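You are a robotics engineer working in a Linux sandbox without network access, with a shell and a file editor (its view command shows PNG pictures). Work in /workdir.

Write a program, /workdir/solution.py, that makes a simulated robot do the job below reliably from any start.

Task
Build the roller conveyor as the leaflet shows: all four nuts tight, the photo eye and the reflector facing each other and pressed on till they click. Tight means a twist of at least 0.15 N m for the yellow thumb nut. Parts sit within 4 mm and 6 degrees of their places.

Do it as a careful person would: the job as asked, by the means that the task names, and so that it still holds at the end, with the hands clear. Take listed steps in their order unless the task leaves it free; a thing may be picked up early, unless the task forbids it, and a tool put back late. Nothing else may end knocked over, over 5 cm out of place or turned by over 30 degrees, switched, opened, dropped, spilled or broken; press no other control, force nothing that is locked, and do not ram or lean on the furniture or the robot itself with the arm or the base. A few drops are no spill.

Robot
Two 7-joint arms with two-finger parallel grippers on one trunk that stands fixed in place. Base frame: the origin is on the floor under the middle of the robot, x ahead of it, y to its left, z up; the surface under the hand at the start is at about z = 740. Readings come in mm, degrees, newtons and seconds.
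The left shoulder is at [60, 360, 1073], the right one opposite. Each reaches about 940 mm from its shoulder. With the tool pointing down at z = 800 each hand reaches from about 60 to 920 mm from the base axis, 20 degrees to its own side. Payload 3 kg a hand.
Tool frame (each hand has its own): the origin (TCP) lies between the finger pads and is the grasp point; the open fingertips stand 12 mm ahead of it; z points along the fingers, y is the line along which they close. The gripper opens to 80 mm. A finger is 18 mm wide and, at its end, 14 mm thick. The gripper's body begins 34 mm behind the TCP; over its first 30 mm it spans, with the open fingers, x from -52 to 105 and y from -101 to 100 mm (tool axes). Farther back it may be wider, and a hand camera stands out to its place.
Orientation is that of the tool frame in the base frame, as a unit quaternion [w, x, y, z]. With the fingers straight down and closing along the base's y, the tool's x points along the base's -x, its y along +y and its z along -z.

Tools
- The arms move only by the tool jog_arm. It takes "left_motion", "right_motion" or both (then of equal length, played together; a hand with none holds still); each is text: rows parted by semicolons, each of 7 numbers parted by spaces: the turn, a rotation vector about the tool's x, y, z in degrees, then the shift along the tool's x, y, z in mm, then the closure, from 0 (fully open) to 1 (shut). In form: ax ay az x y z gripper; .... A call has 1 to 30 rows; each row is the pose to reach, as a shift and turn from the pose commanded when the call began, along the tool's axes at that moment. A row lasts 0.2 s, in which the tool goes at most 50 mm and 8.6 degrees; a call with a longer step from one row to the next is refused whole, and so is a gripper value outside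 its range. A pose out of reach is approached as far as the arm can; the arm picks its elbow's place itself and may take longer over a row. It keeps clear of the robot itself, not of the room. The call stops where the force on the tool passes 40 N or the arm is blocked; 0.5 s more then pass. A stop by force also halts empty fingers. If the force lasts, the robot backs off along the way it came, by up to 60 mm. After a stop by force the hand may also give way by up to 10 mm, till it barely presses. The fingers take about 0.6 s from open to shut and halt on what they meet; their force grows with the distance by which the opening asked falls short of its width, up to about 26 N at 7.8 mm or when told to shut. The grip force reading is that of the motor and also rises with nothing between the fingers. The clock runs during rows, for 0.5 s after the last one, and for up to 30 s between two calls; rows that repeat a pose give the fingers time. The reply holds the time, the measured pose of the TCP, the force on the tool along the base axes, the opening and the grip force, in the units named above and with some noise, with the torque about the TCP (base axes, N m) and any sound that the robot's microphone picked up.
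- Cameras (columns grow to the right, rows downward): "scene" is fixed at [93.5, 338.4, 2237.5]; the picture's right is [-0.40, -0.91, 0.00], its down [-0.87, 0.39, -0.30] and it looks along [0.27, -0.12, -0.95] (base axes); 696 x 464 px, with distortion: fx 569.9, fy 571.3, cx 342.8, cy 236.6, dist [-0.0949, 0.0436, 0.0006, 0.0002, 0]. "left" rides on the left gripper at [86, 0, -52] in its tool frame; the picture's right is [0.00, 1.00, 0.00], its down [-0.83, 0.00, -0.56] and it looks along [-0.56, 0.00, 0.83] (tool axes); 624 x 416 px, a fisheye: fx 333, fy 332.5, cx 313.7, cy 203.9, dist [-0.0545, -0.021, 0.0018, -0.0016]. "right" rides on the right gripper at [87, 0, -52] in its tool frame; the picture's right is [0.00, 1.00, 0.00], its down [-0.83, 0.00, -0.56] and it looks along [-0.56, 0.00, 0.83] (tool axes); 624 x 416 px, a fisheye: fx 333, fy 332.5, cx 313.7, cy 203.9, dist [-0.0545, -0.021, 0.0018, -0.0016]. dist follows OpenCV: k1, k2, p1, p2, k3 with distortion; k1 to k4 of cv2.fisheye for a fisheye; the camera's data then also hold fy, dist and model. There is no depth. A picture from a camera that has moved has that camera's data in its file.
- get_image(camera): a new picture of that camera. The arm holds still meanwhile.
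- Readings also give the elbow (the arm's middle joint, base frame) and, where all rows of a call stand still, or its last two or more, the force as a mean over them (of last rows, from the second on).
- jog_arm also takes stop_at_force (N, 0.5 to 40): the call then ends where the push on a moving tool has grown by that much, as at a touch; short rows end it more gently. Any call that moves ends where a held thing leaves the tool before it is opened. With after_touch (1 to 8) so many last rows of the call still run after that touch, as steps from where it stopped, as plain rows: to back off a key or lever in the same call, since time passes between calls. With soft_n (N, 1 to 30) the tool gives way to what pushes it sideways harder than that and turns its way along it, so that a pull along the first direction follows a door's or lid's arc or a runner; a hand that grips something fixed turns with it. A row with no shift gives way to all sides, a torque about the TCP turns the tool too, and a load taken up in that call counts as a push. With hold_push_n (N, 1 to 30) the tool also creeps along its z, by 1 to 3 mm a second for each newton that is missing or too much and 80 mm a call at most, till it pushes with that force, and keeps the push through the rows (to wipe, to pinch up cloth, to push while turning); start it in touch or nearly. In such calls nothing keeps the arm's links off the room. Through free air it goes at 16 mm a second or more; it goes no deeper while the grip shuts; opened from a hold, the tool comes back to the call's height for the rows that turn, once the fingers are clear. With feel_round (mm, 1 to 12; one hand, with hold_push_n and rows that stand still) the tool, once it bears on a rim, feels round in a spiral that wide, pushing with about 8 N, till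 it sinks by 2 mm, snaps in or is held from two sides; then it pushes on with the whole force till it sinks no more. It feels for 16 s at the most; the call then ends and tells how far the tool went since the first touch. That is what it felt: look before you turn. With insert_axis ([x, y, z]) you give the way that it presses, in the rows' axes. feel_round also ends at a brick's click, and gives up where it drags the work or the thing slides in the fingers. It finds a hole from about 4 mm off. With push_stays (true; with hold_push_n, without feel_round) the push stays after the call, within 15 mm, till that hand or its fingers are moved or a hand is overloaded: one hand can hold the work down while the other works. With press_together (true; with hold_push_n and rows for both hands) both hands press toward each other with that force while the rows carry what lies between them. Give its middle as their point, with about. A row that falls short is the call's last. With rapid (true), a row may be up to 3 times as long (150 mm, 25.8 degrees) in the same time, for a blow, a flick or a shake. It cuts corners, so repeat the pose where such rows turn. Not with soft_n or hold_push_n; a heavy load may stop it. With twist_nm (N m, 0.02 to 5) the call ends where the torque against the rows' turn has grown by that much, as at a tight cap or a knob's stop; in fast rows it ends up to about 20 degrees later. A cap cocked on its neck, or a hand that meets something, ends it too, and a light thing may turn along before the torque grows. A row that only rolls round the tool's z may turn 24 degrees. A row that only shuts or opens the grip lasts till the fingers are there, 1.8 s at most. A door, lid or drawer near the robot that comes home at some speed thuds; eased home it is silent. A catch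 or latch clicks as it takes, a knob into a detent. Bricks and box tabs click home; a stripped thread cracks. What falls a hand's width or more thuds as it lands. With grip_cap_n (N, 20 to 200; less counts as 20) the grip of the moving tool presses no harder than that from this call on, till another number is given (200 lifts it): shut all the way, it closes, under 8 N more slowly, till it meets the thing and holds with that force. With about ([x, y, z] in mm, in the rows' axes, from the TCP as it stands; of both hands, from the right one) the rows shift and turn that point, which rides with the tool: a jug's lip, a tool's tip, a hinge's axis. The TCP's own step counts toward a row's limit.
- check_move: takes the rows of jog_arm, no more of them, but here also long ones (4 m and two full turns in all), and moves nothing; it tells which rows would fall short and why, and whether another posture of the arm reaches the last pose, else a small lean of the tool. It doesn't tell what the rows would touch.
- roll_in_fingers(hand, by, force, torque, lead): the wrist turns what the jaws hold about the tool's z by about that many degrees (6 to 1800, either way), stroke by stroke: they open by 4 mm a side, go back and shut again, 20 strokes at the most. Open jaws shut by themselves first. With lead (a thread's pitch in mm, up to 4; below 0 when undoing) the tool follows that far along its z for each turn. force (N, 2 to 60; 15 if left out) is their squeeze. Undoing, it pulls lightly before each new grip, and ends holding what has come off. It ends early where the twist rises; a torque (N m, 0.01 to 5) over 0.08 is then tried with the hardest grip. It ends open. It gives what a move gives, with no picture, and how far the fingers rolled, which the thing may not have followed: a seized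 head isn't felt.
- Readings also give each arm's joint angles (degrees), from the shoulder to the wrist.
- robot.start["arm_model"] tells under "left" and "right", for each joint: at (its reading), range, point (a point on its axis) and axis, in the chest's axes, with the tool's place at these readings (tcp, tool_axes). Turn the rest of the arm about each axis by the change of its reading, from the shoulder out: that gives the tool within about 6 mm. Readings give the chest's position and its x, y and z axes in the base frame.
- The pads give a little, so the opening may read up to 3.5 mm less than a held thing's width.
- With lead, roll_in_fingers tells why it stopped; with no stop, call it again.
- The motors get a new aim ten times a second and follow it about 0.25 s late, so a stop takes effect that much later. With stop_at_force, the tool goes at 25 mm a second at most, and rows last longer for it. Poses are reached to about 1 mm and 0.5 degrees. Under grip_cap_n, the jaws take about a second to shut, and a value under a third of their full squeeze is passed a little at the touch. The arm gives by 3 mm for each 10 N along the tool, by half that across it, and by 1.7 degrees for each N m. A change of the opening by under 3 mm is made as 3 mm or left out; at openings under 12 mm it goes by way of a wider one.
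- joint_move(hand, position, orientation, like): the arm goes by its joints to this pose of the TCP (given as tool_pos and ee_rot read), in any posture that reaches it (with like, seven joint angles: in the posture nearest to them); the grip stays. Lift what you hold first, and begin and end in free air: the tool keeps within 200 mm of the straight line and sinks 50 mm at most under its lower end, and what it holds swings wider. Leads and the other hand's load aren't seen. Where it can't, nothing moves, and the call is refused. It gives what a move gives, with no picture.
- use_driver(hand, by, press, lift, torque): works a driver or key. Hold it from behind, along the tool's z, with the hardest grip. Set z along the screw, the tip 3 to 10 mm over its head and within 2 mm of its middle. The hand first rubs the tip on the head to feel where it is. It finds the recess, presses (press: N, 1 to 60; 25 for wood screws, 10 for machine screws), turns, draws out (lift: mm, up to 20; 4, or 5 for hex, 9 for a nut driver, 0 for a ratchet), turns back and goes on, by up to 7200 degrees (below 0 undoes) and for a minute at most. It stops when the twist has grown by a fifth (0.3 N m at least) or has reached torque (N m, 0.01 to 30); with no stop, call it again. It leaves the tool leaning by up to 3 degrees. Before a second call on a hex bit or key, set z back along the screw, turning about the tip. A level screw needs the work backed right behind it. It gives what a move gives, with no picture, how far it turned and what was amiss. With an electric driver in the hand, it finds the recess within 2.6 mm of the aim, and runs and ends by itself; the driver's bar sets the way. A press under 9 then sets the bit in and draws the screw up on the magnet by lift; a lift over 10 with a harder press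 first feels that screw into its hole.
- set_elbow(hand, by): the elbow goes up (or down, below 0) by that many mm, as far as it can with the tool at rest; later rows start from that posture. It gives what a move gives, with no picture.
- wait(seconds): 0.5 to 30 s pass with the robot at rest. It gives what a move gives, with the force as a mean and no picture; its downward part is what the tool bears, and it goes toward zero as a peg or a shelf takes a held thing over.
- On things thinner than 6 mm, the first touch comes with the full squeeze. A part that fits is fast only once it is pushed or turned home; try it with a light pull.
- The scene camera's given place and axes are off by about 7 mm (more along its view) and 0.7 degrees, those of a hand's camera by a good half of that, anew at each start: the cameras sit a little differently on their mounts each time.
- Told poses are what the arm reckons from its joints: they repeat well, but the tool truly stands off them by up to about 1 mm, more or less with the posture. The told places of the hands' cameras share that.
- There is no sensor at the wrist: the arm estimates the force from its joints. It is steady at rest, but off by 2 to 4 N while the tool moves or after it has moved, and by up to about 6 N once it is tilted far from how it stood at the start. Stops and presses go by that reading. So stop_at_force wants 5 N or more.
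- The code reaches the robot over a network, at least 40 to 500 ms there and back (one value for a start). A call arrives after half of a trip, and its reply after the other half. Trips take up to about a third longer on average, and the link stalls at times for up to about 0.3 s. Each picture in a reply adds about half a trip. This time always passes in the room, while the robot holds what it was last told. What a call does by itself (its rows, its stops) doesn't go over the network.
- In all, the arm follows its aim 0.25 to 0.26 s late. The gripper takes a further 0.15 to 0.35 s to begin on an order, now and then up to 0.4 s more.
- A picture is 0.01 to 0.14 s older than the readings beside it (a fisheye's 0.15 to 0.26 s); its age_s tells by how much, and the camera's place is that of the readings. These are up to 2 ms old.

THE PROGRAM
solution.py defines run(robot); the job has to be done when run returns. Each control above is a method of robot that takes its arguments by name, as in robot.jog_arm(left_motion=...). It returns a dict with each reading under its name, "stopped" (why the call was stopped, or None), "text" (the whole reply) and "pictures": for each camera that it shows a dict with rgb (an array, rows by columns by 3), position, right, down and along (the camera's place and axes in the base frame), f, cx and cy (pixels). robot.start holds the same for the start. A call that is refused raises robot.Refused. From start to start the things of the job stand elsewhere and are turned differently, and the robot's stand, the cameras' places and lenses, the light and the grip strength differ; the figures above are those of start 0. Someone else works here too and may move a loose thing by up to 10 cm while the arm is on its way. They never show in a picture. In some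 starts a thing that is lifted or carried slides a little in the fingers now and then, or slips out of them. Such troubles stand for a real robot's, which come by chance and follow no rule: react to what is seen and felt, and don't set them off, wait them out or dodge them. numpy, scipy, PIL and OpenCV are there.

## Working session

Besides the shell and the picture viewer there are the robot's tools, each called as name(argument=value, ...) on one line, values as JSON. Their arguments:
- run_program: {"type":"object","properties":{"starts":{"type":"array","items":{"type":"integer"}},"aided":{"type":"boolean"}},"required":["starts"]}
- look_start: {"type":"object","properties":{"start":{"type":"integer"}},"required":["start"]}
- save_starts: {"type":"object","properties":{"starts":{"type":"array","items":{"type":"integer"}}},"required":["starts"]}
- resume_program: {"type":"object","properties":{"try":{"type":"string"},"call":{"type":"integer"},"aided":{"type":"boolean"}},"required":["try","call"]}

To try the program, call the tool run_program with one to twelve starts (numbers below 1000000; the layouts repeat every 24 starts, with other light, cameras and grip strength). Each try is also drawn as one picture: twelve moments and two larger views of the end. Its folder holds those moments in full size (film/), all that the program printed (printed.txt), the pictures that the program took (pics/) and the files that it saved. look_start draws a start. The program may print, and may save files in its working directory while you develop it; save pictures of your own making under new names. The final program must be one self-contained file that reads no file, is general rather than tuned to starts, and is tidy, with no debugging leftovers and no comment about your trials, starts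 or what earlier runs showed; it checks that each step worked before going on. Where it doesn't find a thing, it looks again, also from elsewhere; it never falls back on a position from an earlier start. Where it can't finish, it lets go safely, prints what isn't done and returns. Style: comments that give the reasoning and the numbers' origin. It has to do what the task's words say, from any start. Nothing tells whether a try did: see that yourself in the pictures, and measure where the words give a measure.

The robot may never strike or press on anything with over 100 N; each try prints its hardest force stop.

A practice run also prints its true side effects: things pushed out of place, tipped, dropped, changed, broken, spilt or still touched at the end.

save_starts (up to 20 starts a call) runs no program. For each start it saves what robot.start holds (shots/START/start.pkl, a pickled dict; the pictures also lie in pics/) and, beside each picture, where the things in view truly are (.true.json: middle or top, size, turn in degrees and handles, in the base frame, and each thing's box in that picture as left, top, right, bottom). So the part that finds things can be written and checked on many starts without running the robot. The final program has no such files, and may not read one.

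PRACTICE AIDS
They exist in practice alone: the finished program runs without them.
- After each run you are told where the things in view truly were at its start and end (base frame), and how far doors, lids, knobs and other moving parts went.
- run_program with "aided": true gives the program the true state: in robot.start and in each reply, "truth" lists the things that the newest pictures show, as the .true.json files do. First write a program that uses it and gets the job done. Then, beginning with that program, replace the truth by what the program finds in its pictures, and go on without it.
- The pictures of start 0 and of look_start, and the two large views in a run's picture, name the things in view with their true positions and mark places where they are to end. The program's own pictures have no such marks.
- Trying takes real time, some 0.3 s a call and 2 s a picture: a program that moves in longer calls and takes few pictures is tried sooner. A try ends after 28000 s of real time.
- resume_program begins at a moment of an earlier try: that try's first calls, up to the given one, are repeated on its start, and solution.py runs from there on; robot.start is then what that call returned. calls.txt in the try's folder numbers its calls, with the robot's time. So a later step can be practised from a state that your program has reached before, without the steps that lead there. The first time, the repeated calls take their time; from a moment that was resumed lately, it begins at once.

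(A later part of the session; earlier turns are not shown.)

```bash
cd /workdir; cat src/10_geometry.py src/15_sizes.py src/20_camera.py src/25_solids.py
```

```text
from functools import cached_property
from itertools import product

import numpy as np
import cv2
from scipy import ndimage
from scipy.optimize import least_squares
from scipy.spatial.transform import Rotation

X, Y, Z = np.eye(3)


def rot(axis, degrees):
    return Rotation.from_rotvec(np.asarray(axis, float) * np.radians(degrees)).as_matrix()


def turn_vector(R):
    return np.degrees(Rotation.from_matrix(R).as_rotvec())


def pose(p=(0, 0, 0), R=None):
    T = np.eye(4)
    T[:3, 3] = p
    if R is not None:
        T[:3, :3] = R
    return T


def nudge(v):
    """The pose of a shift v[:3] (mm) with a rotation vector v[3:] (degrees)."""
    return pose(v[:3], rot(v[3:6], 1))


def inv(T):
    return pose(-T[:3, :3].T @ T[:3, 3], T[:3, :3].T)


def apply(T, points):
    return np.asarray(points, float) @ T[:3, :3].T + T[:3, 3]


def shifted(T, d):
    return pose(T[:3, 3] + d, T[:3, :3])


def heading(v):
    return np.degrees(np.arctan2(v[1], v[0]))


def wrap(degrees, period=360):
    return (degrees + period / 2) % period - period / 2


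def norm(v):
    return np.linalg.norm(v, axis=-1)


def hand_down(yaw=0.0, pitch=0.0):
    """Fingers down with the camera looking toward `yaw`; `pitch` swings the fingers that way too."""
    return rot(Z, yaw) @ rot(Y, -pitch) @ np.diag([-1.0, 1.0, -1.0])


def unit(v):
    return v / np.maximum(norm(v), 1e-9)[..., None]
BENCH = 740.0           # height of the bench top, as the task gives it

# The frame, measured from close pictures. Its origin is the middle of the plate's hole grid,
# x runs across the conveyor (away from the robot), y along it (to the left), z up.
PITCH = 12.7                                    # the plate has 15 x 28 square holes at half an inch
HOLE_X, HOLE_Y = (np.arange(15) - 7) * PITCH, (np.arange(28) - 13.5) * PITCH
PLATE_LEVEL = 11.3                              # of the holes above the bench
BAR_X, BAR_TOP, AXLE = 52.0, 58.7, 50.7         # the two side bars, 12 thick, and the rollers' height
SLOT_Y = 150.0 - 38.0 * np.arange(8)            # roller slots, from the left
STOP_Y = -150.0                                 # the end stop's slot
STUD_Y, STUD_TOP = (131.0, -97.0), 81.2
POST_X, POST_Y, POST_SEAT, POST_TOP = 85.0, -40.0, 64.0, 73.0
class View:
    """A picture with its lens; T carries the camera's axes (right, down, along) into the base frame."""

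    def __init__(self, picture):
        self.rgb = np.ascontiguousarray(picture["rgb"][..., :3])
        u, _, vt = np.linalg.svd(np.array([picture[k] for k in ("right", "down", "along")], float).T)
        self.told = pose(picture["position"], u @ vt)
        self.T = self.told.copy()
        self.focal = np.array([picture["f"], picture.get("fy", picture["f"])], float)
        self.centre = np.array([picture["cx"], picture["cy"]], float)
        self.dist = np.array(picture["dist"], float)
        self.size = np.array(self.rgb.shape[1::-1])
        self.tool, self.opening = np.eye(4), 80.0       # the hand's pose and opening tell what it hides
        self.bench = None

    @cached_property
    def tint(self):
        return tints(self.rgb, self.bench)

    @cached_property
    def smooth(self):
        return cv2.GaussianBlur(self.rgb.astype(np.float32), (0, 0), 0.6)

    @property
    def eye(self):
        return self.T[:3, 3]

    def bend(self, angle):
        k, a2 = self.dist, angle * angle
        return 1 + a2 * (k[0] + a2 * (k[1] + a2 * (k[2] + a2 * k[3])))

    def project(self, points, T=None):
        T = self.T if T is None else T
        q = (np.asarray(points, float) - T[:3, 3]) @ T[:3, :3]
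        r = np.maximum(np.hypot(q[..., 0], q[..., 1]), 1e-9)
        angle = np.arctan2(r, q[..., 2])
        inside = np.minimum(angle, 1.2)             # the lens polynomial folds back farther out
        scale = (inside * self.bend(inside) + angle - inside) / r
        return q[..., :2] * scale[..., None] * self.focal + self.centre

    def rays(self, uv):
        d = (np.asarray(uv, float) - self.centre) / self.focal
        r = np.maximum(norm(d), 1e-9)
        angle = r
        for _ in range(12):
            angle = r / self.bend(np.minimum(angle, 1.2))
        q = np.concatenate([d * (np.sin(angle) / r)[..., None], np.cos(angle)[..., None]], -1)
        return q @ self.T[:3, :3].T

    def on_level(self, uv, z):
        d = self.rays(uv)
        return self.eye + d * ((z - self.eye[2]) / np.minimum(d[..., 2], -1e-6))[..., None]

    def inside(self, uv, margin=3):
        """Within the picture and within the lens's bright circle, which ends at about 0.98 rad."""
        return ((uv >= margin) & (uv <= self.size - 1 - margin)).all(-1) & (norm((uv - self.centre) / self.focal) < 0.93)

    def sees(self, points, screens=None):
        """Whether each point is in the picture, and behind neither the hand nor one of the boxes `screens`."""
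        seen = self.inside(self.project(points))
        screens = hand_screens(self.opening).moved(self.tool) + (screens or Boxes())
        seen[seen] = ~screens.hide(self.eye, points[seen])
        return seen

    def sample(self, image, uv, smooth=cv2.INTER_LINEAR):
        flat = uv.astype(np.float32).reshape(-1, uv.shape[-2], 2)
        out = cv2.remap(image, flat[..., 0], flat[..., 1], smooth, borderMode=cv2.BORDER_CONSTANT)
        return out.reshape(uv.shape[:-1] + image.shape[2:])


def sheet(T, xs, ys):
    """The points (x, y, 0) of the frame T as a raster: rows go with x, columns with y."""
    return T[:3, 3] + np.asarray(xs)[:, None, None] * T[:3, 0] + np.asarray(ys)[None, :, None] * T[:3, 1]


ANY, BENCH_BLUE, BLUE, GREY, WHITE, BLACK, YELLOW, RED, ORANGE, WOOD = range(10)


def shades(rgb):
    """Log red over green, log blue over green and log green: the first two don't change with the light."""
    r, g, b = np.log(cv2.GaussianBlur(rgb.astype(np.float32), (0, 0), 0.7) + 1).transpose(2, 0, 1)
    return np.stack([r - g, b - g, g], -1)


def bench_shade(views, plate):
    """How the bench looks to one camera: the median over the open ground at both ends of the plate."""
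    ground = sheet(shifted(plate, -PLATE_LEVEL * Z), np.arange(-240, 90, 6.0), np.r_[-480:-200:6.0, 200:480:6.0])
    found = [v.sample(shades(v.rgb), v.project(ground))[v.sees(ground)] for v in views]
    return np.median(np.vstack(found), 0)


def tints(rgb, bench):
    """For each pixel, how much it looks like each of the colours above, from 0 to 1.

    The bench is the reference for the camera's colour cast and exposure. The bounds lie midway
    between the colours that the parts show against it; a grey is 0.19 redder and 0.18 less blue."""
    shade = shades(rgb) - bench.astype(np.float32)
    on_bench = (np.abs(shade[..., :2]) < 0.07).all(-1) & (shade[..., 2] > -1.2)
    light = shade[..., 2] - (np.median(shade[on_bench, 2]) if on_bench.sum() > 3000 else 0)
    redness = shade[..., 0] - 0.19
    warmth = redness - shade[..., 1] - 0.18
    hue = redness / np.maximum(warmth, 0.2)

    def above(value, bound, blur):
        return np.clip(0.5 + (value - bound) / blur, 0, 1)

    plain = above(warmth, -0.18, 0.16) * above(-warmth, -0.3, 0.2)
    warm = above(warmth, 0.45, 0.3)
    amber = above(hue, 0.25, 0.1) * above(-hue, -0.68, 0.15)
    return [0 * light, above(-warmth, 0.18, 0.16) * above(warmth, -0.68, 0.25), above(-warmth, 0.68, 0.25),
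            plain * above(light, -0.55, 0.3) * above(-light, -0.68, 0.2), plain * above(light, 0.35, 0.3),
            plain * above(-light, 0.1, 0.4), warm * above(-hue, -0.25, 0.1), warm * above(hue, 0.68, 0.15),
            amber * above(redness, 0.52, 0.12), amber * warm * above(-redness, -0.52, 0.12)]
class Boxes:
    """A set of boxes, each a pose and three half sizes: what a hand may hit and what hides things."""

    def __init__(self, items=()):
        self.items = list(items)

    def __add__(self, other):
        return Boxes(self.items + other.items)

    def moved(self, T):
        return Boxes((T @ B, half) for B, half in self.items)

    def gap(self, points):
        """The distance from each point to the nearest box, below zero inside one."""
        nearest = np.full(points.shape[:-1], 1e3, np.float32)
        for B, half in self.items:
            d = np.abs((points - B[:3, 3]) @ B[:3, :3]) - half
            nearest = np.minimum(nearest, norm(np.maximum(d, 0)) + np.minimum(d.max(-1), 0))
        return nearest

    def hide(self, eye, points, grow=0.0):
        """Whether the line of sight to each point passes through a box."""
        rays = (points - eye).reshape(-1, 3)
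        directions, hidden = unit(rays), np.zeros(len(rays), bool)
        for B, half in self.items:
            middle, radius = B[:3, 3] - eye, norm(half + grow)
            toward = np.flatnonzero(directions @ middle > np.sqrt(norm(middle) ** 2 - radius ** 2)
                                    if norm(middle) > radius else ~hidden)
            start, step = -middle @ B[:3, :3], rays[toward] @ B[:3, :3] + 1e-9
            a, b = (-half - grow - start) / step, (half + grow - start) / step
            enter, leave = np.minimum(a, b).max(-1), np.maximum(a, b).min(-1)
            hidden[toward] |= (enter < leave) & (leave > 0) & (enter < 1)
        return hidden.reshape(points.shape[:-1])


def box(xs, ys, zs):
    spans = np.array([xs, ys, zs], float)
    return pose(spans.mean(1)), np.abs(spans[:, 1] - spans[:, 0]) / 2


def frame_boxes():
    items = [box((-95.5, 95.5), (-178, 178), (-PLATE_LEVEL, 0.5))]
    for s in (-1, 1):
        items.append(box((46 * s, 58 * s), (-166, 166), (28.7, BAR_TOP)))
        items.append(box((79 * s, 91 * s), (POST_Y - 8, POST_Y + 8), (0, POST_TOP)))
        items += [box((49 * s, 55 * s), (y - 3, y + 3), (BAR_TOP, STUD_TOP)) for y in STUD_Y]
        items += [box((47 * s, 57 * s), (y - 5, y + 5), (0, 28.7)) for y in (-152, 0, 152)]
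    return Boxes(items)


def hand_screens(opening):
    """The fingers and the hand's body as its own camera sees them, a little enlarged."""
    items = [box((-25, 25), (-105, 105), (-110, -32))]
    for s in (-1, 1):
        y = opening / 2
        items += [box((-10.5, 10.5), (s * (y - 0.5), s * (y + 16)), (-9, 13.5)),
                  box((-12, 12), (s * (y + 4), s * (y + 23)), (-20, -7)),
                  box((-12, 12), (s * (y - 2), s * (y + 30)), (-34, -20))]
    return Boxes(items)
```

```bash
cd /workdir; cat src/30_kin.py src/35_arm.py src/40_plate.py
```

```text
class Kinematics:
    """The arm's chain as robot.start describes it, for choosing postures and foreseeing reach."""

    def __init__(self, model, chest):
        self.at = np.array(model["at"], float)
        self.low, self.high = np.array(model["range"], float).T
        self.axis = np.array(model["axis"], float) @ chest[:3, :3].T
        self.axis /= norm(self.axis)[:, None]
        self.point = apply(chest, model["point"])
        u, _, vt = np.linalg.svd(np.array(model["tool_axes"], float).T)
        self.tool = chest @ pose(model["tcp"], u @ vt)
        self.shoulder = self.point[0]
        self.sense = np.sign(self.axis[0, 2])       # the left arm counts its turns mirrored
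        self.cross = np.array([np.cross(np.eye(3), a) for a in self.axis])

    def forward(self, q):
        """For postures (n, 7): the tool's place and axes, and each joint's point and axis."""
        angle = np.radians(q - self.at)
        R, t = np.tile(np.eye(3), (len(q), 1, 1)), np.zeros((len(q), 3))
        points, axes = [], []
        for j, K in enumerate(self.cross):
            points.append(R @ self.point[j] + t)
            axes.append(R @ self.axis[j])
            a = angle[:, j, None, None]
            R = R @ (np.eye(3) + np.sin(a) * K + (1 - np.cos(a)) * (K @ K))
            t = points[-1] - R @ self.point[j]
        return R @ self.tool[:3, 3] + t, R @ self.tool[:3, :3], np.stack(points, 1), np.stack(axes, 1)

    def solve(self, T, seed=None):
        """Postures for the poses T (n, 4, 4) with the elbow upright, and whether each is reached."""
        p, R = T[:, :3, 3], T[:, :3, :3]
        if seed is None:
            out = p - self.shoulder
            azimuth = np.degrees(np.arctan2(out[:, 1], out[:, 0]))
            yaw = np.degrees(np.arctan2(-R[:, 0, 1], R[:, 1, 1]))
            middle = (self.low[6] + self.high[6]) / 2
            q = np.tile([0.0, 20, 0, 120, 0, 45, 0], (len(T), 1))
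            q[:, 0] = self.sense * azimuth
            q[:, 6] = middle + wrap(self.sense * (azimuth - yaw) - middle)
        else:
            q = np.tile(np.asarray(seed, float), (len(T), 1))
        low, high = self.low + 4, self.high - 4
        high[3] -= 4                                # a folded forearm would meet the upper arm
        low[3] += 22                                # a straight elbow leaves no reach to correct with
        for step in range(40):
            tp, tR, points, axes = self.forward(q)
            error = np.hstack([(p - tp) / 300, Rotation.from_matrix(R @ tR.transpose(0, 2, 1)).as_rotvec()])
            J = np.concatenate([np.cross(axes, tp[:, None] - points) / 300, axes], 2).transpose(0, 2, 1)
            # The spare freedom keeps joint 3 near zero, which holds the elbow over the arm, off the walls.
            weight = np.array([0, 0, 0.06, 0, 0.015, 0, 0]) * (1 if step < 30 else 0.05)
            H = J.transpose(0, 2, 1) @ J + np.diag(weight ** 2 + 1e-3)
            g = np.einsum("nij,ni->nj", J, error) - weight ** 2 * np.radians(q)
            pinned = ((q <= low) & (g < 0)) | ((q >= high) & (g > 0))
            H += pinned[:, :, None] * np.eye(7) * 1e3
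            dq = np.degrees(np.linalg.solve(H, g[..., None])[..., 0])
            q = np.clip(q + dq * np.minimum(1, 20 / np.maximum(np.abs(dq).max(1, keepdims=True), 1e-9)), low, high)
        return q, norm(error) < 0.004
class Setback(Exception):
    """A step did not go as planned; a fresh look and another try may mend it."""


class Arm:
    """One arm with its hand and camera. Poses are in the base frame, less this arm's own bias."""

    def __init__(self, robot, side):
        start = robot.start
        self.robot, self.side = robot, side
        self.kin = Kinematics(start["arm_model"][side], pose(start["chest position"], np.array(start["chest axes"]).T))
        self.bias = np.zeros(3)
        self.closure = 0.0
        self.read(start)
        self.aim = self.T.copy()        # the commanded pose, from which the robot counts its rows
        self.told_mount = inv(self.T) @ View(start["pictures"][side]).told
        self.mount = self.told_mount.copy()

    def read(self, reply):
        w, x, y, z = reply[self.side + "_ee_rot"]
        self.T = pose(np.add(reply[self.side + "_tool_pos"], self.bias), Rotation.from_quat([x, y, z, w]).as_matrix())
        self.q = np.array(reply[self.side + "_joint angles"], float)
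        self.force = np.array(reply[self.side + "_ft_force"], float)
        self.width = float(reply[self.side + "_width"])
        self.reply = reply
        return reply["stopped"]

    def play(self, rows, **options):
        text = "; ".join(" ".join(f"{v:.3f}" for v in row) for row in rows)
        return self.read(self.robot.jog_arm(**{self.side + "_motion": text}, **options))

    def glide(self, T, speed=100.0, **options):
        """A straight move at `speed` mm/s, where a degree counts as 4 mm; returns why it stopped, if it did."""
        while True:
            step = inv(self.aim) @ T
            whole = np.r_[turn_vector(step[:3, :3]), step[:3, 3]]
            n = int(max(norm(whole[3:]), 4 * norm(whole[:3])) / (0.2 * speed)) + 1
            rows = [np.r_[whole * k / n, self.closure] for k in range(1, min(n, 30) + 1)]
            stopped = self.play(rows, **options)
            self.aim = self.aim @ nudge(np.r_[rows[-1][3:6], rows[-1][:3]])
            if stopped:
                self.resync()
            if stopped or n <= 30:
                return stopped

    def resync(self):
        """After a call that ended where it chose, the robot counts its rows from about where it stands."""
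        turned = norm(turn_vector(self.T[:3, :3] @ self.aim[:3, :3].T)) > 1
        self.aim = pose(self.T[:3, 3], (self.T if turned else self.aim)[:3, :3])

    def move(self, T, speed=100.0, **options):
        stopped = self.glide(T, speed, **options)
        if stopped:
            raise Setback(f"the {self.side} arm was stopped: {stopped}")

    def settle(self, T, reach=0.3, lean=0.3):
        """Goes to T and takes out the error of some tenths of a mm and a degree that each move leaves."""
        self.move(T, 50)
        for _ in range(6):
            shift, turn = T[:3, 3] - self.T[:3, 3], turn_vector(T[:3, :3] @ self.T[:3, :3].T)
            if norm(shift) < reach and norm(turn) < lean:
                break
            self.move(pose(self.aim[:3, 3] + 0.8 * shift * (norm(shift) >= reach),
                           rot(turn, 0.8 * (norm(turn) >= lean)) @ self.aim[:3, :3]), 50)

    def swing(self, T, q):
        """Through free air by the joints, into the posture q."""
        x, y, z, w = Rotation.from_matrix(T[:3, :3]).as_quat()
        stopped = self.read(self.robot.joint_move(hand=self.side, position=(T[:3, 3] - self.bias).tolist(),
                                                  orientation=[w, x, y, z], like=np.asarray(q).tolist()))
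        self.aim = T.copy()
        if stopped:
            self.resync()
            raise Setback(f"the {self.side} arm was stopped: {stopped}")

    def fingers(self, opening):
        self.closure = 1 - opening / 80
        self.play([np.r_[np.zeros(6), self.closure]] * 2)

    def look(self):
        view = View(self.robot.get_image(camera=self.side)["pictures"][self.side])
        view.tool = shifted(view.told @ inv(self.told_mount), self.bias)
        view.T = view.tool @ self.mount
        view.opening = self.width
        return view
def darkness(grey, size):
    """How much darker than its surroundings each spot narrower than `size` pixels is, from 0 to 1."""
    around = cv2.morphologyEx(grey, cv2.MORPH_CLOSE, np.ones((size, size), np.uint8))
    return np.clip(1 - grey / np.maximum(around, 25), 0, 1)


def find_plate(view):
    """The plate's pose by sliding its hole pattern over a top view, and the share of holes that fit."""
    xs, ys = np.arange(-330.0, 330), np.arange(-480.0, 480)
    grey = view.rgb.astype(np.float32).mean(2)

    def holes_on(frame):
        uv = view.project(sheet(frame, xs, ys))
        return (np.minimum(darkness(view.sample(grey, uv), 9), 0.4) * view.inside(uv)).astype(np.float32)

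    # The grid's spectrum gives its turn and its apparent pitch, and so the plate's distance.
    frame = pose((630, 0, BENCH + PLATE_LEVEL))
    spectrum = np.abs(np.fft.fft2(holes_on(frame), (2048, 2048)))
    yaw, scale = np.meshgrid(np.arange(-40, 40, 0.1), np.arange(0.9, 1.1, 0.002))
    wave = 2048 / (PITCH * scale) * np.exp(1j * np.radians(yaw))
    power = np.prod([ndimage.map_coordinates(spectrum, [w.real, w.imag], order=1, mode="grid-wrap")
                     for w in (wave, wave * 1j)], 0)
    k = power.argmax()
    level = view.eye[2] + (frame[2, 3] - view.eye[2]) / scale.flat[k]
    frame = pose((630, 0, level), rot(Z, yaw.flat[k]))
    pattern = np.zeros((221, 385), np.float32)
    for x in HOLE_X:
        pattern[int(round(110 + x)), np.round(192 + HOLE_Y).astype(int)] = 1
    # A hole is darker than the sheet half a pitch beside it; shadows and edges cancel out this way.
    pattern = cv2.GaussianBlur(pattern - np.roll(pattern, (6, 6), (0, 1)), (0, 0), 1.0)
    score = cv2.matchTemplate(holes_on(frame), pattern, cv2.TM_CCORR)
    i, j = np.unravel_index(score.argmax(), score.shape)
    plate = register(view, frame @ pose((xs[i + 110], ys[j + 192], 0)))[0]
    if plate is None:
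        return None, 0.0
    # The grid repeats, so the match may be whole holes off. The right shift is the one in which
    # holes show just where the bars would not hide them.
    spots = sheet(plate, (np.arange(23) - 11) * PITCH, (np.arange(36) - 17.5) * PITCH)
    middle = view.sample(grey, view.project(spots))
    beside = [view.sample(grey, view.project(spots + plate[:3, :2] @ d)) for d in ((6, 0), (-6, 0), (0, 6), (0, -6))]
    hole = (middle < 0.8 * np.min(beside, 0)) * 2.0 - 1
    hole *= view.inside(view.project(spots))
    choices = []
    for i in range(9):
        for j in range(9):
            T = plate @ pose(((i - 4) * PITCH, (j - 4) * PITCH, 0))
            seen = ~frame_boxes().moved(T).hide(view.eye, spots[i:i + 15, j:j + 28] + 2 * Z)
            choices.append(((hole[i:i + 15, j:j + 28] * seen).sum() / 420, T))
    score, plate = max(choices, key=lambda c: c[0])
    find_plate.margin = score - sorted(c[0] for c in choices)[-2]
    return plate, score


def register(view, plate):
    """Where the plate is in this view, to about 0.1 mm, given its pose within a third of a pitch.

    Returns the pose and the number of holes it rests on, or (None, 0)."""
    cell = 25
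    steps = (np.arange(cell) - cell // 2) * PITCH / cell
    xs, ys = (HOLE_X[:, None] + steps).ravel(), (HOLE_Y[:, None] + steps).ravel()
    holes = sheet(np.eye(4), HOLE_X, HOLE_Y).reshape(-1, 3)
    grey = view.rgb.astype(np.float32).mean(2)
    u, v = np.meshgrid(steps, steps, indexing="ij")
    border = np.maximum(np.abs(u), np.abs(v)) > 4.6

    def cells(image):
        return image.reshape(15, cell, 28, cell).transpose(0, 2, 1, 3).reshape(-1, cell, cell)

    change = np.zeros(6)
    for attempt in range(4):
        T = plate @ nudge(change)
        uv = view.project(sheet(T, xs, ys))
        top = view.sample(grey, uv)
        seen = cells(view.inside(uv)).all((1, 2))
        if seen.sum() < 20:
            return None, 0
        if attempt == 0:
            mean = cells(darkness(top, 17))[seen].mean(0)
            change[:2] = [np.angle((mean * np.exp(2j * np.pi * w / PITCH)).sum()) * PITCH / (2 * np.pi) for w in (u, v)]
            continue
        patch = cells(top)
        bright = np.maximum(np.median(patch[:, border], 1), 20)[:, None, None]
        dark = 1 - patch / bright
        weight = np.clip(dark - 0.2, 0, 0.4) * ~border
        total = weight.sum((1, 2)) + 1e-6
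        du, dv = (weight * u).sum((1, 2)) / total, (weight * v).sum((1, 2)) / total
        area = total / 0.4 * (PITCH / cell) ** 2
        # Only whole holes on a clean piece of sheet count: a half hidden one would seem displaced.
        good = seen & (area > 9) & (area < 34) & (np.percentile(np.abs(dark[:, border]), 96, 1) < 0.22)
        if good.sum() < 14:
            return None, 0
        found = view.project(apply(T, holes + np.c_[du, dv, 0 * du]))[good]

        def error(c):
            # The weak pull toward the given pose only matters where few holes are seen.
            return np.r_[(view.project(apply(plate @ nudge(c), holes[good])) - found).ravel(), c[:3] / 15, c[3:] / 1.5]

        fit = least_squares(error, change, loss="cauchy", f_scale=0.4)
        change = fit.x
        count = int((norm(fit.fun[:-6].reshape(-1, 2)) < 0.6).sum())
    return (plate @ nudge(change), count) if count >= 14 else (None, 0)


def fit_mount(sightings):
    """The plate's pose and the camera's error on its mount, from (camera pose, plate as it seemed) pairs.

    The scales are the scatter of single sightings and, for the mount, what the task says of it."""
    def plate(x):
        return pose(x[:3], rot(Z, x[3]))

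    def error(x):
        misses = [inv(plate(x)) @ T @ nudge(x[4:]) @ inv(T) @ seen for T, seen in sightings]
        misses = [np.r_[M[:3, 3] / 0.3, turn_vector(M[:3, :3]) / 0.1] for M in misses]
        return np.r_[np.ravel(misses), (x[2] - BENCH - PLATE_LEVEL) / 2, x[4:] / [3, 3, 7, 0.3, 0.3, 0.3]]

    first = sightings[0][1]
    x = least_squares(error, np.r_[first[:3, 3], heading(first[:3, 0]), np.zeros(6)], loss="soft_l1").x
    return plate(x), nudge(x[4:])
```

```bash
cd /workdir; cat src/45_shapes.py src/50_parts.py
```

```text
class Prism:
    """A convex piece of a part: its face planes, and sample points on its edges and faces."""

    def __init__(self, outline, low, high, colour, T=np.eye(4)):
        a = np.c_[outline, np.zeros(len(outline))]
        b = np.roll(a, -1, 0)
        side = np.cross(b - a, Z) / norm(b - a)[:, None]
        edges, faces = [], []           # (point, tangent, one face's normal, the other's), (point, normal)

        def steps(length, spacing):
            n = max(int(length / spacing), 1)
            return (np.arange(n) + 0.5) / n

        for i, n in enumerate(side):
            length = norm(b[i] - a[i])
            if high - low > 1:
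                edges += [(a[i] + Z * (low + s * (high - low)), Z, side[i - 1], n) for s in steps(high - low, 3)]
                if length > 5 or (i % 3 == 0 and len(a) > 8):
                    faces += [(a[i] + t * (b[i] - a[i]) + Z * (low + s * (high - low)), n)
                              for s in steps(high - low, 5) for t in steps(length, 5)]
            for z, cap in ((low, -Z), (high, Z)):
                edges += [(a[i] + t * (b[i] - a[i]) + z * Z, (b[i] - a[i]) / length, n, cap) for t in steps(length, 3)]
        corner, span = a.min(0), a.max(0) - a.min(0)
        for p in (corner + span * (s, t, 0) for s in steps(span[0], 4) for t in steps(span[1], 4)):
            if (((p - a) * side).sum(1) < -1).all():
                faces += [(p + low * Z, -Z), (p + high * Z, Z)]
        self.edges, self.faces = np.array(edges) @ T[:3, :3].T, np.array(faces).reshape(-1, 2, 3) @ T[:3, :3].T
        self.edges[:, 0] += T[:3, 3]
        self.faces[:, 0] += T[:3, 3]
        self.normals = np.vstack([side, -Z, Z]) @ T[:3, :3].T
        self.offsets = np.r_[(side * a).sum(1), -low, high] + self.normals @ T[:3, 3]
        self.colour = colour
        self.box = T @ pose(corner + span / 2 + Z * (low + high) / 2), (span + Z * (high - low)) / 2

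    def hides(self, eye, points):
        room, rate = self.offsets - 0.02 - self.normals @ eye, (points - eye) @ self.normals.T + 1e-9
        t = room / rate
        enter, leave = np.where(rate < 0, t, 0).max(1), np.where(rate > 0, t, 9).min(1)
        return (enter < leave) & (enter < 0.999)


def block(xs, ys, zs, colour, bevel=0.0):
    corners = np.array([(xs[0], ys[0]), (xs[1], ys[0]), (xs[1], ys[1]), (xs[0], ys[1])], float)
    if bevel:
        corners = [c + bevel * unit(corners[(i + d) % 4] - c) for i, c in enumerate(corners) for d in (-1, 1)]
    return Prism(corners, *zs, colour)


def drum(radius, axis, span, colour, at=(0, 0, 0)):
    angle = np.arange(30) * np.pi / 15
    R = np.eye(3) if axis is Z else rot(Y, 90)
    return Prism(radius * np.c_[np.cos(angle), np.sin(angle)], *span, colour, pose(at, R))


class Shape:
    """A part's form as prisms. Those thinner than a millimetre are marks on it, such as the mouth of a hole."""

    def __init__(self, *pieces):
        self.pieces = pieces
        self.boxes = Boxes(p.box for p in pieces if p.box[1].min() > 0.5)
        self.edges = np.vstack([p.edges for p in pieces])
        self.faces = np.vstack([p.faces for p in pieces])
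        self.edge_colour = np.concatenate([np.full(len(p.edges), p.colour) for p in pieces])
        self.face_colour = np.concatenate([np.full(len(p.faces), p.colour) for p in pieces])

    def open_to(self, view, T, points, screens):
        eye = apply(inv(T), view.eye)
        seen = view.sees(apply(T, points) + 0.8 * unit(view.eye - T[:3, 3]), screens)
        for piece in self.pieces:
            seen &= ~piece.hides(eye, points)
        return seen

    def outline(self, view, T, screens):
        """The edge points that show: place, outward direction in the picture, and the colour inside the rim."""
        p, tangent, one, other = self.edges.transpose(1, 0, 2)
        toward = unit(apply(inv(T), view.eye) - p)
        a, b = (one * toward).sum(1), (other * toward).sum(1)
        rim = (a > 0) != (b > 0)
        crease = (np.minimum(a, b) > 0.25) & ((one * other).sum(1) < 0.5)
        keep = np.flatnonzero(rim | crease)
        keep = keep[self.open_to(view, T, p[keep], screens)]
        uv = view.project(apply(T, p[keep]))
        along = unit(view.project(apply(T, p[keep] + 0.1 * tangent[keep])) - uv)
        normal = along[:, ::-1] * (1, -1)
        outward = view.project(apply(T, p[keep] + 0.1 * (one + other)[keep])) - uv
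        normal *= np.sign((normal * outward).sum(1) + 1e-12)[:, None]
        return p[keep], normal, self.edge_colour[keep] * rim[keep]

    def likeness(self, views, T, screens=None, apart=False):
        """How well the part's colours show where it would be (0 to 1), and how many points of it are in view."""
        found, colours = [np.zeros(0)], [np.zeros(0, int)]
        for view in views:
            p, n = self.faces.transpose(1, 0, 2)
            keep = np.flatnonzero(((unit(apply(inv(T), view.eye) - p) * n).sum(1) > 0.3) & (self.face_colour != ANY))
            keep = keep[self.open_to(view, T, p[keep], screens)]
            for colour in set(self.face_colour[keep]):
                mine = p[keep[self.face_colour[keep] == colour]]
                found.append(view.sample(view.tint[colour], view.project(apply(T, mine))[None])[0])
                colours.append(np.full(len(mine), colour))
            if apart:
                p, normal, colour = self.outline(view, T, screens)
                main = self.pieces[0].colour
                beyond = view.project(apply(T, p)) + normal * 3 * view.focal / norm(view.eye - T[:3, 3])
                if (colour == main).any():
                    found.append(1 - view.sample(view.tint[main], beyond[None, colour == main])[0])
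                    colours.append(np.full(len(found[-1]), ANY))
        found, colours = np.concatenate(found), np.concatenate(colours)
        if not len(found):
            return 0.0, 0
        # Small patches of another colour, like the lens, tell a part's ends apart, so they count for more.
        weight = 1 / np.sqrt(np.bincount(colours)[colours] + 5)
        return float(found @ weight / weight.sum()), len(found)


def fit(shape, T, views, doubt, axes=np.eye(3), screens=None):
    """Moves a shape from the pose T till its edges lie on those of the pictures.

    doubt is how far T may be off along and about `axes` (mm, degrees; 0 holds it fixed). Returns the
    pose and the share of edge points that found an edge, or (T, 0) if too little of it is in view."""
    doubt = np.array(doubt, float)
    free = np.flatnonzero(doubt)
    centre = pose(T[:3, 3], axes)
    dice = np.random.default_rng(0)

    def posed(x):
        change = np.zeros(6)
        change[free] = x * doubt[free]
        return centre @ nudge(change) @ inv(centre) @ T

    x, share = np.zeros(len(free)), 0.0
    for width in (1.0, 0.3, 0.0, 0.0):
        traces = [(view, *shape.outline(view, posed(x), screens)) for view in views]
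        traces = [t for t in traces if len(t[1]) > 3]
        if sum(len(t[1]) for t in traces) < 12:
            return T, 0.0
        here, near = posed(x), [posed(x + 0.01 * e) for e in np.eye(len(x))]
        slopes = np.vstack([np.stack([((view.project(apply(N, p)) - view.project(apply(here, p))) * normal).sum(1)
                                      for N in near], 1) for view, p, normal, _ in traces]) / 0.01
        reach = int(np.clip(2.5 * width * np.percentile(norm(slopes), 90), 4, 60))
        strength, evidence = (np.vstack(e) for e in zip(*(
            across_edges(view, view.project(apply(here, p)), normal, colour, reach) for view, p, normal, colour in traces)))
        rows = np.arange(len(slopes))
        if width:
            # A random search that narrows round its best guesses is not caught by a stray edge nearby.
            step, spread = np.zeros(len(x)), np.full(len(x), width)
            for _ in range(5):
                blur = max(0.25 * np.median(norm(slopes * spread)), 0.6)
                profile = ndimage.gaussian_filter1d(evidence, 2 * blur, axis=1) * np.sqrt(1 + blur * blur)
                tries = step + spread * dice.standard_normal((500, len(x)))
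                at = np.clip(np.rint(2 * (tries @ slopes.T + reach)).astype(int), 0, 4 * reach)
                score = profile[rows, at].mean(1) - 0.004 * ((x + tries) ** 2).sum(1)
                best = tries[np.argsort(-score)[:20]]
                step, spread = best[:6].mean(0), 0.3 * spread + 0.8 * best.std(0)
        else:
            offsets = np.arange(-2 * reach, 2 * reach + 1) / 2
            peak = np.clip((strength * np.exp(-offsets ** 2 / 8)).argmax(1), 3, len(offsets) - 4)
            hill = strength[rows[:, None], peak[:, None] + np.arange(-3, 4)]
            hill = np.maximum(hill - 0.5 * hill.max(1, keepdims=True), 1e-6)
            miss = offsets[peak] + hill @ np.arange(-3, 4) / 2 / hill.sum(1)
            sure, step = np.clip(evidence[rows, peak], 0, 1), np.zeros(len(x))
            for _ in range(6):
                # Neighbouring points err together, so each counts as if it were good to only 2 pixels.
                weight = sure / (1 + ((miss - slopes @ step) / 0.6) ** 2) / 4
                step = np.linalg.solve(slopes.T @ (weight[:, None] * slopes) + np.eye(len(x)), slopes.T @ (weight * miss) - x)
            share = float(((np.abs(miss - slopes @ step) < 1.2) & (sure > 0.2)).mean())
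        x = x + step
    return posed(x), share


def across_edges(view, uv, normal, colours, reach):
    """On lines across the edge points, in half pixels: the picture's slope, and the evidence for this edge."""
    lines = uv[:, None] + np.arange(-2 * reach - 3, 2 * reach + 4)[:, None] / 2 * normal[:, None]
    rgb = view.sample(view.smooth, lines)
    strength = norm(rgb[:, 4:-2] - rgb[:, 2:-4])
    evidence = strength / (strength + 0.05 * (norm(rgb[:, 3:-3]) + 60))
    for colour in set(colours) - {ANY}:
        mine = colours == colour
        tint = view.sample(view.tint[colour], lines[mine])
        evidence[mine] = 0.7 * evidence[mine] + 0.6 * (tint[:, :-6] - tint[:, 6:])
    return strength, evidence * view.inside(lines[:, 3:-3])
class Kind:
    """A sort of part: its shape, its main colour, and the turns in which it can lie on the bench."""

    def __init__(self, name, count, colour, shape, rests):
        self.name, self.count, self.colour, self.shape, self.rests = name, count, colour, shape, rests
        self.corners = np.vstack([apply(B, half * CORNERS) for B, half in shape.boxes.items])

    def lying(self, R, x=0.0, y=0.0, level=BENCH):
        return pose((x, y, level - (self.corners @ R[2]).min()), R)


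def roller(colour):
    ends = [drum(radius, X, sorted((s * a, s * b)), tint)
            for s in (-1, 1) for radius, a, b, tint in ((10.7, 40, 43, BLACK), (3, 43, 57, ANY))]
    return Shape(drum(11, X, (-40, 40), colour), *ends)


# The parts as measured in close pictures. Long ones lie along their x; the two sensors stand along
# their z and look along their x.
CORNERS = np.array(list(product((-1, 1), repeat=3)))
UPRIGHT = np.eye(3)
SENSOR_RESTS = [rot(Y, 90) @ rot(Z, turn) for turn in (90, -90, 0, 180)] + [UPRIGHT, rot(X, 180)]
BLUE_ROLLER = Kind("blue roller", 2, BLUE, roller(BLUE), [UPRIGHT])
GREY_ROLLER = Kind("grey roller", 6, GREY, roller(GREY), [UPRIGHT])
RAIL = Kind("rail", 2, WHITE, Shape(
    block((-148, 148), (-7, 7), (-8, 8), WHITE),
    *(drum(3.7, Z, (z - 0.1, z + 0.1), ANY, (x, 0, 0)) for x in (-114, 114) for z in (-8, 8))), [UPRIGHT, rot(X, 90)])
NUT = Kind("nut", 4, YELLOW, Shape(
    drum(12.3, Z, (-3.5, 8), YELLOW), drum(7, Z, (-8, -3.5), ANY), drum(3.1, Z, (8, 8.1), ANY)),
    [UPRIGHT, rot(X, 180), rot(Y, 90)])
STOP = Kind("end stop", 1, RED, Shape(
    block((-45, 45), (-10, 10), (-23, 23), RED),
    *(block(xs, (-4, 4), (-12.3, 4), RED) for xs in ((-58, -45), (45, 58)))), [UPRIGHT, rot(X, 90), rot(X, 180)])
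EYE = Kind("photo eye", 1, BLACK, Shape(
    block((-11.8, 11.8), (-12, 12), (-21, 20.6), BLACK, 1.2), drum(9, X, (11.8, 16), RED, (0, 0, 7))), SENSOR_RESTS)
REFLECTOR = Kind("reflector", 1, ORANGE, Shape(
    block((-11.8, 11.8), (-12, 12), (-21, -11), ORANGE, 1.2), block((-6.6, 6.8), (-12, 12), (-11, 21), ORANGE),
    block((6.8, 7.1), (-10, 10), (-7.5, 19), GREY)), SENSOR_RESTS)
TRAY = Kind("tray", 2, WOOD, Shape(block((-90, 90), (-39, 39), (-4, 4), WOOD)), [UPRIGHT])
ROLLERS, SENSORS = (BLUE_ROLLER, GREY_ROLLER), (REFLECTOR, EYE)
PARTS = (RAIL, STOP, REFLECTOR, NUT, BLUE_ROLLER, GREY_ROLLER, EYE)


class Thing:
    def __init__(self, kind, T):
        self.kind, self.T = kind, T

    def boxes(self):
        return self.kind.shape.boxes.moved(self.T)


def all_boxes(things):
    return sum((thing.boxes() for thing in things), Boxes())
```

```bash
cd /workdir; cat src/55_search.py dev/lib.py dev/t14.py
```

```text
class Chart:
    """The pictures laid over one another on a level, in the frame's axes, to search for outlines in."""
    STEP = 2.0

    def __init__(self, views, plate, level, xs, ys, screens):
        self.xs, self.ys = np.arange(*xs, self.STEP), np.arange(*ys, self.STEP)
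        self.frame = pose((*plate[:2, 3], level), plate[:3, :3])
        points = sheet(self.frame, self.xs, self.ys)
        self.layers = []
        for view in views:
            toward = view.eye - points
            # A steep, near view shows a thing best and displaces its top least.
            weight = view.sees(points, screens) * (toward[..., 2] / norm(toward)) ** 6 * (400 / toward[..., 2]) ** 2
            self.layers.append((view, view.project(points), weight.astype(np.float32)))
        self.weight = sum(layer[2] for layer in self.layers)

    def shows(self, *colours):
        """From 1 where one of the colours shows to -1 where none does; 0 where nothing was seen."""
        total = sum(weight * view.sample(np.minimum(sum(view.tint[c] for c in colours), 1), uv)
                    for view, uv, weight in self.layers)
        return (2 * total - self.weight) / (self.weight + 1e-3)

    def peaks(self, image, stencil, reach, yaws, count, least):
        """The poses at which stencil(x, y) fits the image best, with their scores."""
        grid = np.arange(-reach, reach + 1, self.STEP)
        best, turn = np.full(image.shape, -9, np.float32), np.zeros(image.shape)
        for yaw in yaws:
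            kernel = stencil(*(sheet(np.eye(4), grid, grid) @ rot(Z, yaw)).transpose(2, 0, 1)[:2])
            score = cv2.filter2D(image, -1, kernel.astype(np.float32), borderType=cv2.BORDER_CONSTANT)
            turn[score > best] = yaw
            best = np.maximum(best, score)
        tops = np.argwhere((best == ndimage.maximum_filter(best, 9)) & (best > least))
        tops = sorted(map(tuple, tops), key=lambda k: -best[k])[:count]
        return [self.frame @ pose((self.xs[i], self.ys[j], 0), rot(Z, turn[i, j])) for i, j in tops]


def patch(length, width):
    """A stencil for a patch of this size that stands apart; a perfect fit scores 1."""
    def stencil(x, y):
        out = np.maximum(np.abs(x) - length / 2, np.abs(y) - width / 2)
        inside, around = out < -1, (out > 3) & (out < 9)
        return 0.65 * inside / inside.sum() - 0.35 * around / around.sum()
    return stencil


def best_views(views, point, screens, count=3):
    def merit(view):
        toward = view.eye - point
        around = point + 14 * np.array([X, -X, Y, -Y, Z])
        return view.sees(around, screens).mean() ** 3 * (toward[2] / norm(toward)) ** 2 / norm(toward)
    ranked = sorted(((merit(view), i) for i, view in enumerate(views)), reverse=True)
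    return [views[i] for m, i in ranked[:count] if m > 0.08 * ranked[0][0]]


def settle_on(kind, T, views, screens, doubt=4.0):
    """Fits a loose thing near the pose T. Returns its pose and how well it shows there (0 to 1)."""
    flat = pose(R=rot(Z, heading(T[:3, 0])))[:3, :3]
    spin = 0 if kind is NUT and abs(T[2, 2]) > 0.9 else min(25 * doubt / np.abs(kind.corners).max(), 12)
    # A roller may have an end on a tray; all else lies flat.
    lift, tilt = (0.3, 0) if kind not in ROLLERS else (3, 3) if len(views) > 1 else (0.5, 0.5)
    T, share = fit(kind.shape, T, views, [doubt, doubt, lift, 0, tilt, spin], flat, screens)
    return T, np.sqrt(share * kind.shape.likeness(views, T, screens)[0])


def recognise(kind, spot, views, screens):
    """The best pose of this kind of thing at a spot that the chart suggests, and its score."""
    views = best_views(views, spot[:3, 3], screens)
    if not views:
        return spot, 0.0
    yaws = range(0, 360, 20) if kind in SENSORS else (0, 180) if kind is STOP else (0,)
    levels = (BENCH, BENCH + 8) if kind in ROLLERS else (BENCH,)
    guesses = [kind.lying(spot[:3, :3] @ rot(Z, yaw) @ rest, *spot[:2, 3], level)
               for rest in kind.rests for yaw in yaws for level in levels]
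    if len(guesses) > 8:
        guesses = sorted(guesses, key=lambda T: -kind.shape.likeness(views[:2], T, screens, apart=True)[0])[:8]
    fits = [settle_on(kind, T, views, screens) for T in guesses]
    return max(fits, key=lambda f: f[1] + 0.02 * (abs(f[0][2] @ np.r_[kind.rests[0][2], 0]) > 0.9))


def find_things(chart, views, wanted, known, screens):
    """Searches the chart for wanted[kind] more things of each kind, apart from those already known."""
    found = []
    for kind, count in wanted.items():
        if count <= 0:
            continue
        length, width = np.abs(kind.rests[0] @ np.ptp(kind.corners, axis=0))[:2]
        length = length if kind in (RAIL, NUT, TRAY) or kind in SENSORS else 88
        yaws = (0,) if kind is NUT else np.arange(0, 180, min(500 / length, 15))
        image = chart.shows(kind.colour)
        taken = all_boxes(t for t in known + found if t.kind is not TRAY)
        points = sheet(chart.frame, chart.xs, chart.ys)
        for B, half in taken.items:
            image[(np.abs((points - B[:3, 3]) @ B[:3, :3]) < half + 3 + 20 * np.abs(B[2, :3])).all(-1)] = 0 if kind is TRAY else -0.3
        spots = chart.peaks(image, patch(length, width), 2 * int(np.hypot(length, width) / 4) + 12, yaws, 2 * count + 4, 0.3)
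        for spot in spots:
            others = all_boxes(t for t in known + found if (t.kind is TRAY) == (kind is TRAY))
            if count and others.gap(spot[:3, 3] - 5 * Z) > 4:
                T, score = recognise(kind, spot, views, screens + (Boxes() if kind is not TRAY else taken))
                if DEBUG: print('   ', kind.name, T[:3, 3], round(score, 2))
                if score > 0.6 and others.gap(T[:3, 3]) > 4:
                    found.append(Thing(kind, T))
                    found[-1].score = score
                    count -= 1
    return found


LEAFLET = Shape(block((0, 2), (-210.5, 210.5), (0, 297), WHITE))        # an A3 sheet, leaning back 28 degrees


def find_leaflet(chart, views, screens):
    """The leaflet's pose, by its lower edge: white behind it, and bench before it and beside it."""
    def stencil(x, y):
        inside = (np.abs(y) < 208) & (x > 1) & (x < 14)
        around = ((np.abs(y) < 208) & (x < -1) & (x > -9)) | ((np.abs(np.abs(y) - 228) < 14) & (np.abs(x) < 14))
        return 0.5 * inside / inside.sum() - 0.5 * around / around.sum()

    fits = [fit(LEAFLET, pose((*spot[:2, 3], BENCH), spot[:3, :3] @ rot(Y, 28.3)), views, [3, 6, 0, 0, 0.3, 1.2], screens=screens)
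            for spot in chart.peaks(chart.shows(WHITE, GREY), stencil, 246, np.arange(-35, 36, 1.0), 2, 0.4)]
    T, share = max(fits, key=lambda f: f[1], default=(None, 0))
    return T if share > 0.5 else None


def read_leaflet(view, leaflet):
    """From the panel FROM ABOVE: the slots of the blue rollers, and the side (x) of the reflector's post.

    The panel draws the frame at 0.345 of its size, and its four yellow nuts serve as marks."""
    def on_panel(x, y, shift):
        drawn = np.stack(np.broadcast_arrays(0, 0.345 * y - 135.2, 0.345 * x + 46.7), -1)
        return apply(leaflet, drawn + shift)

    def colour_at(image, points):
        return view.sample(image, view.project(points)) * view.sees(points)

    shifts = np.array(list(product([0], np.arange(-12, 12.1, 0.5), np.arange(-8, 8.1, 0.5))))
    nuts = np.array([(x + a, y + b) for x in (-BAR_X, BAR_X) for y in STUD_Y for a, b in ((7, 0), (-7, 0), (0, 7), (0, -7))])
    shade = shades(view.rgb) - view.bench.astype(np.float32)
    blueness = shade[..., 1] - shade[..., 0] + 0.37
    marks = -colour_at(blueness, on_panel(*nuts.T, shifts[:, None])).clip(-1, 0).reshape(-1, 4, 4).mean(2)
    k = marks.sum(1).argmax()
    slots = colour_at(blueness, on_panel(np.arange(-30, 31, 5.0), SLOT_Y[:, None], shifts[k])).mean(1)
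    posts = colour_at(blueness, on_panel(np.array([[-POST_X], [POST_X]]), POST_Y + np.arange(-6, 7, 3.0), shifts[k])).mean(1)
    order = np.argsort(-slots)
    if DEBUG: print(shifts[k], marks[k], slots, posts)
    if marks[k].min() < 0.25 or slots[order[1]] - slots[order[2]] < 0.25 or abs(posts[0] - posts[1]) < 0.3:
        return None
    return sorted(order[:2]), 1 if posts[1] < posts[0] else -1
import glob,json,pickle,time,sys,re
for f in sorted(glob.glob('/workdir/src/[0-9]*.py')): exec(compile(open(f).read(),f,'exec'))
np.set_printoptions(suppress=True,precision=2,linewidth=170)
def picture(path):
    path=path[:-4] if path.endswith('.png') else path
    d=json.load(open(path+'.json')); d['rgb']=cv2.imread(path+'.png')[...,::-1].copy(); return d
def save(name,rgb,k=1):
    if rgb.dtype!=np.uint8: rgb=np.clip(rgb,0,255).astype(np.uint8)
    if k!=1: rgb=cv2.resize(rgb,None,fx=k,fy=k,interpolation=cv2.INTER_CUBIC)
    cv2.imwrite('/workdir/view/'+name,rgb[...,::-1] if rgb.ndim==3 else rgb)
def tiles(ims,cols):
    ims=list(ims); h=max(i.shape[0] for i in ims); w=max(i.shape[1] for i in ims)
    ims=[np.pad(i,((0,h-i.shape[0]),(0,w-i.shape[1]))+((0,0),)*(i.ndim-2)) for i in ims]
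    while len(ims)%cols: ims.append(np.zeros_like(ims[0]))
    return np.vstack([np.hstack(ims[i:i+cols]) for i in range(0,len(ims),cols)])
def label(im,s):
    im=np.ascontiguousarray(im); cv2.putText(im,str(s),(4,16),0,0.55,(255,255,0),2); return im
def six(T): return np.r_[T[:3,3],turn_vector(T[:3,:3])]
def start_truth(s):
    out=[]
    for c in ('scene','left','right'):
        for t in json.load(open(f'/workdir/shots/{s}/pics/000_{c}.true.json'))['things']:
            if not any(o['name']==t['name'] and o['centre']==t['centre'] for o in out): out.append(t)
    return out
def start(s): return pickle.load(open(f'/workdir/shots/{s}/start.pkl','rb'))
def tool_of(o,side):
    w,x,y,z=o[side+'_ee_rot']; return pose(o[side+'_tool_pos'],Rotation.from_quat([x,y,z,w]).as_matrix())
def survey(s):
    f=glob.glob(f'/workdir/runs/00[89]_start{s}/survey.pkl')
    if not f: return None
    out=[]; st=start(s)
    for side,o in pickle.load(open(f[0],'rb')):
        v=View(o['pictures'][side]); v.side=side
        v.mount=inv(tool_of(st,side))@View(st['pictures'][side]).told
        v.tool=v.told@inv(v.mount)
        out.append(v)
    return out
def world(s):
    C=pickle.load(open('/workdir/dev/calib.pkl','rb')).get(s)
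    if C is None: return None,None
    V=survey(s)
    for v in V:
        E,b=C[v.side]; v.T=shifted(v.told@E,b); v.tool=shifted(v.tool,b)
    for side,ks in (('left',(0,1)),('right',(8,9))):
        b=bench_shade([V[k] for k in ks],C['plate'])
        for v in V:
            if v.side==side: v.bench=b
    return V,C['plate']
DEBUG=False
def draw(v,shape,T,r=40,screens=None,size=300,gamma=.7):
    uv=v.project(T[:3,3]); d=norm(v.eye-T[:3,3]); k=size/2/(333*r/d)
    M=np.array([[-k,0,size/2+k*uv[0]],[0,-k,size/2+k*uv[1]]])
    im=cv2.warpAffine(v.rgb,M,(size,size),flags=cv2.INTER_CUBIC); im=(255*(im/255)**gamma).astype(np.uint8)
    if shape is None: return im
    p,n,c=shape.outline(v,T,screens)
    for q,cc in zip(v.project(apply(T,p))@M[:,:2].T+M[:,2],c): cv2.circle(im,(int(q[0]*4),int(q[1]*4)),4,(0,255,0) if cc else (255,0,255),-1,shift=2)
    return im
KINDS={k.name:k for k in PARTS+(TRAY,)}
def shot(path,s=0,state=None):
    side='left' if 'left' in path.split('/')[-1] else 'right'
    st=start(s); v=View(picture(path)); m=inv(tool_of(st,side))@View(st['pictures'][side]).told
    C=pickle.load(open(state or '/workdir/dev/state0.pkl','rb')); mount,b=C[side]
    v.tool=shifted(v.told@inv(m),b); v.T=v.tool@mount; v.bench=shot.bench[side]; return v
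exec(open('/workdir/dev/lib.py').read())
DEBUG=len(sys.argv)>1
def leaflet_boxes(T):
    return Boxes([box((0,3),(-211,211),(0,297))]).moved(T)+Boxes([box((20,195),(-211,211),(0,35)),box((110,195),(-211,211),(0,205))]).moved(T@pose(R=rot(Y,-28.3)))
W={}
for s in (map(int,sys.argv[1:]) if DEBUG else range(24)):
    V,P=world(s)
    if V is None: continue
    t0=time.time()
    views=[V[k] for k in (0,1,2,8,9,10,7,15,16)]; scr=frame_boxes().moved(P)
    ch=Chart(views,P,740,(60,340),(-420,420),scr); L=find_leaflet(ch,views,scr)
    if L is None: print(s,'no leaflet'); continue
    r=read_leaflet(V[16],L); t1=time.time()
    scr=scr+leaflet_boxes(L)
    ch=Chart(views,P,753,(-285,420),(-600,600),scr); t2=time.time()
    th=find_things(ch,views,{k:k.count for k in PARTS+(TRAY,)},[],scr); t3=time.time()
    W[s]=(P,L,[(t.kind.name,t.T) for t in th])
    e=[]
    for t in start_truth(s):
        d=min(norm(x.T[:3,3]-t['centre']) for x in th if x.kind.name.split()[-1] in t['name']) if any(x.kind.name.split()[-1] in t['name'] for x in th) else 999
        if d>3.2: e.append(f"{t['name']} {t['centre']} {d:.0f}")
    print(s,'leaf',(L[:2,3]-P[:2,3]).round(),round(heading(L[:3,1])-90),r and (list(map(int,r[0])),r[1]),len(th),'min %.2f'%min(t.score for t in th),[k.name for k in PARTS+(TRAY,) if sum(t.kind is k for t in th)<k.count],e,'%.0f %.0f %.0f'%(t1-t0,t2-t1,t3-t2),flush=True)
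if not DEBUG: pickle.dump(W,open('/workdir/dev/worlds.pkl','wb'))
```

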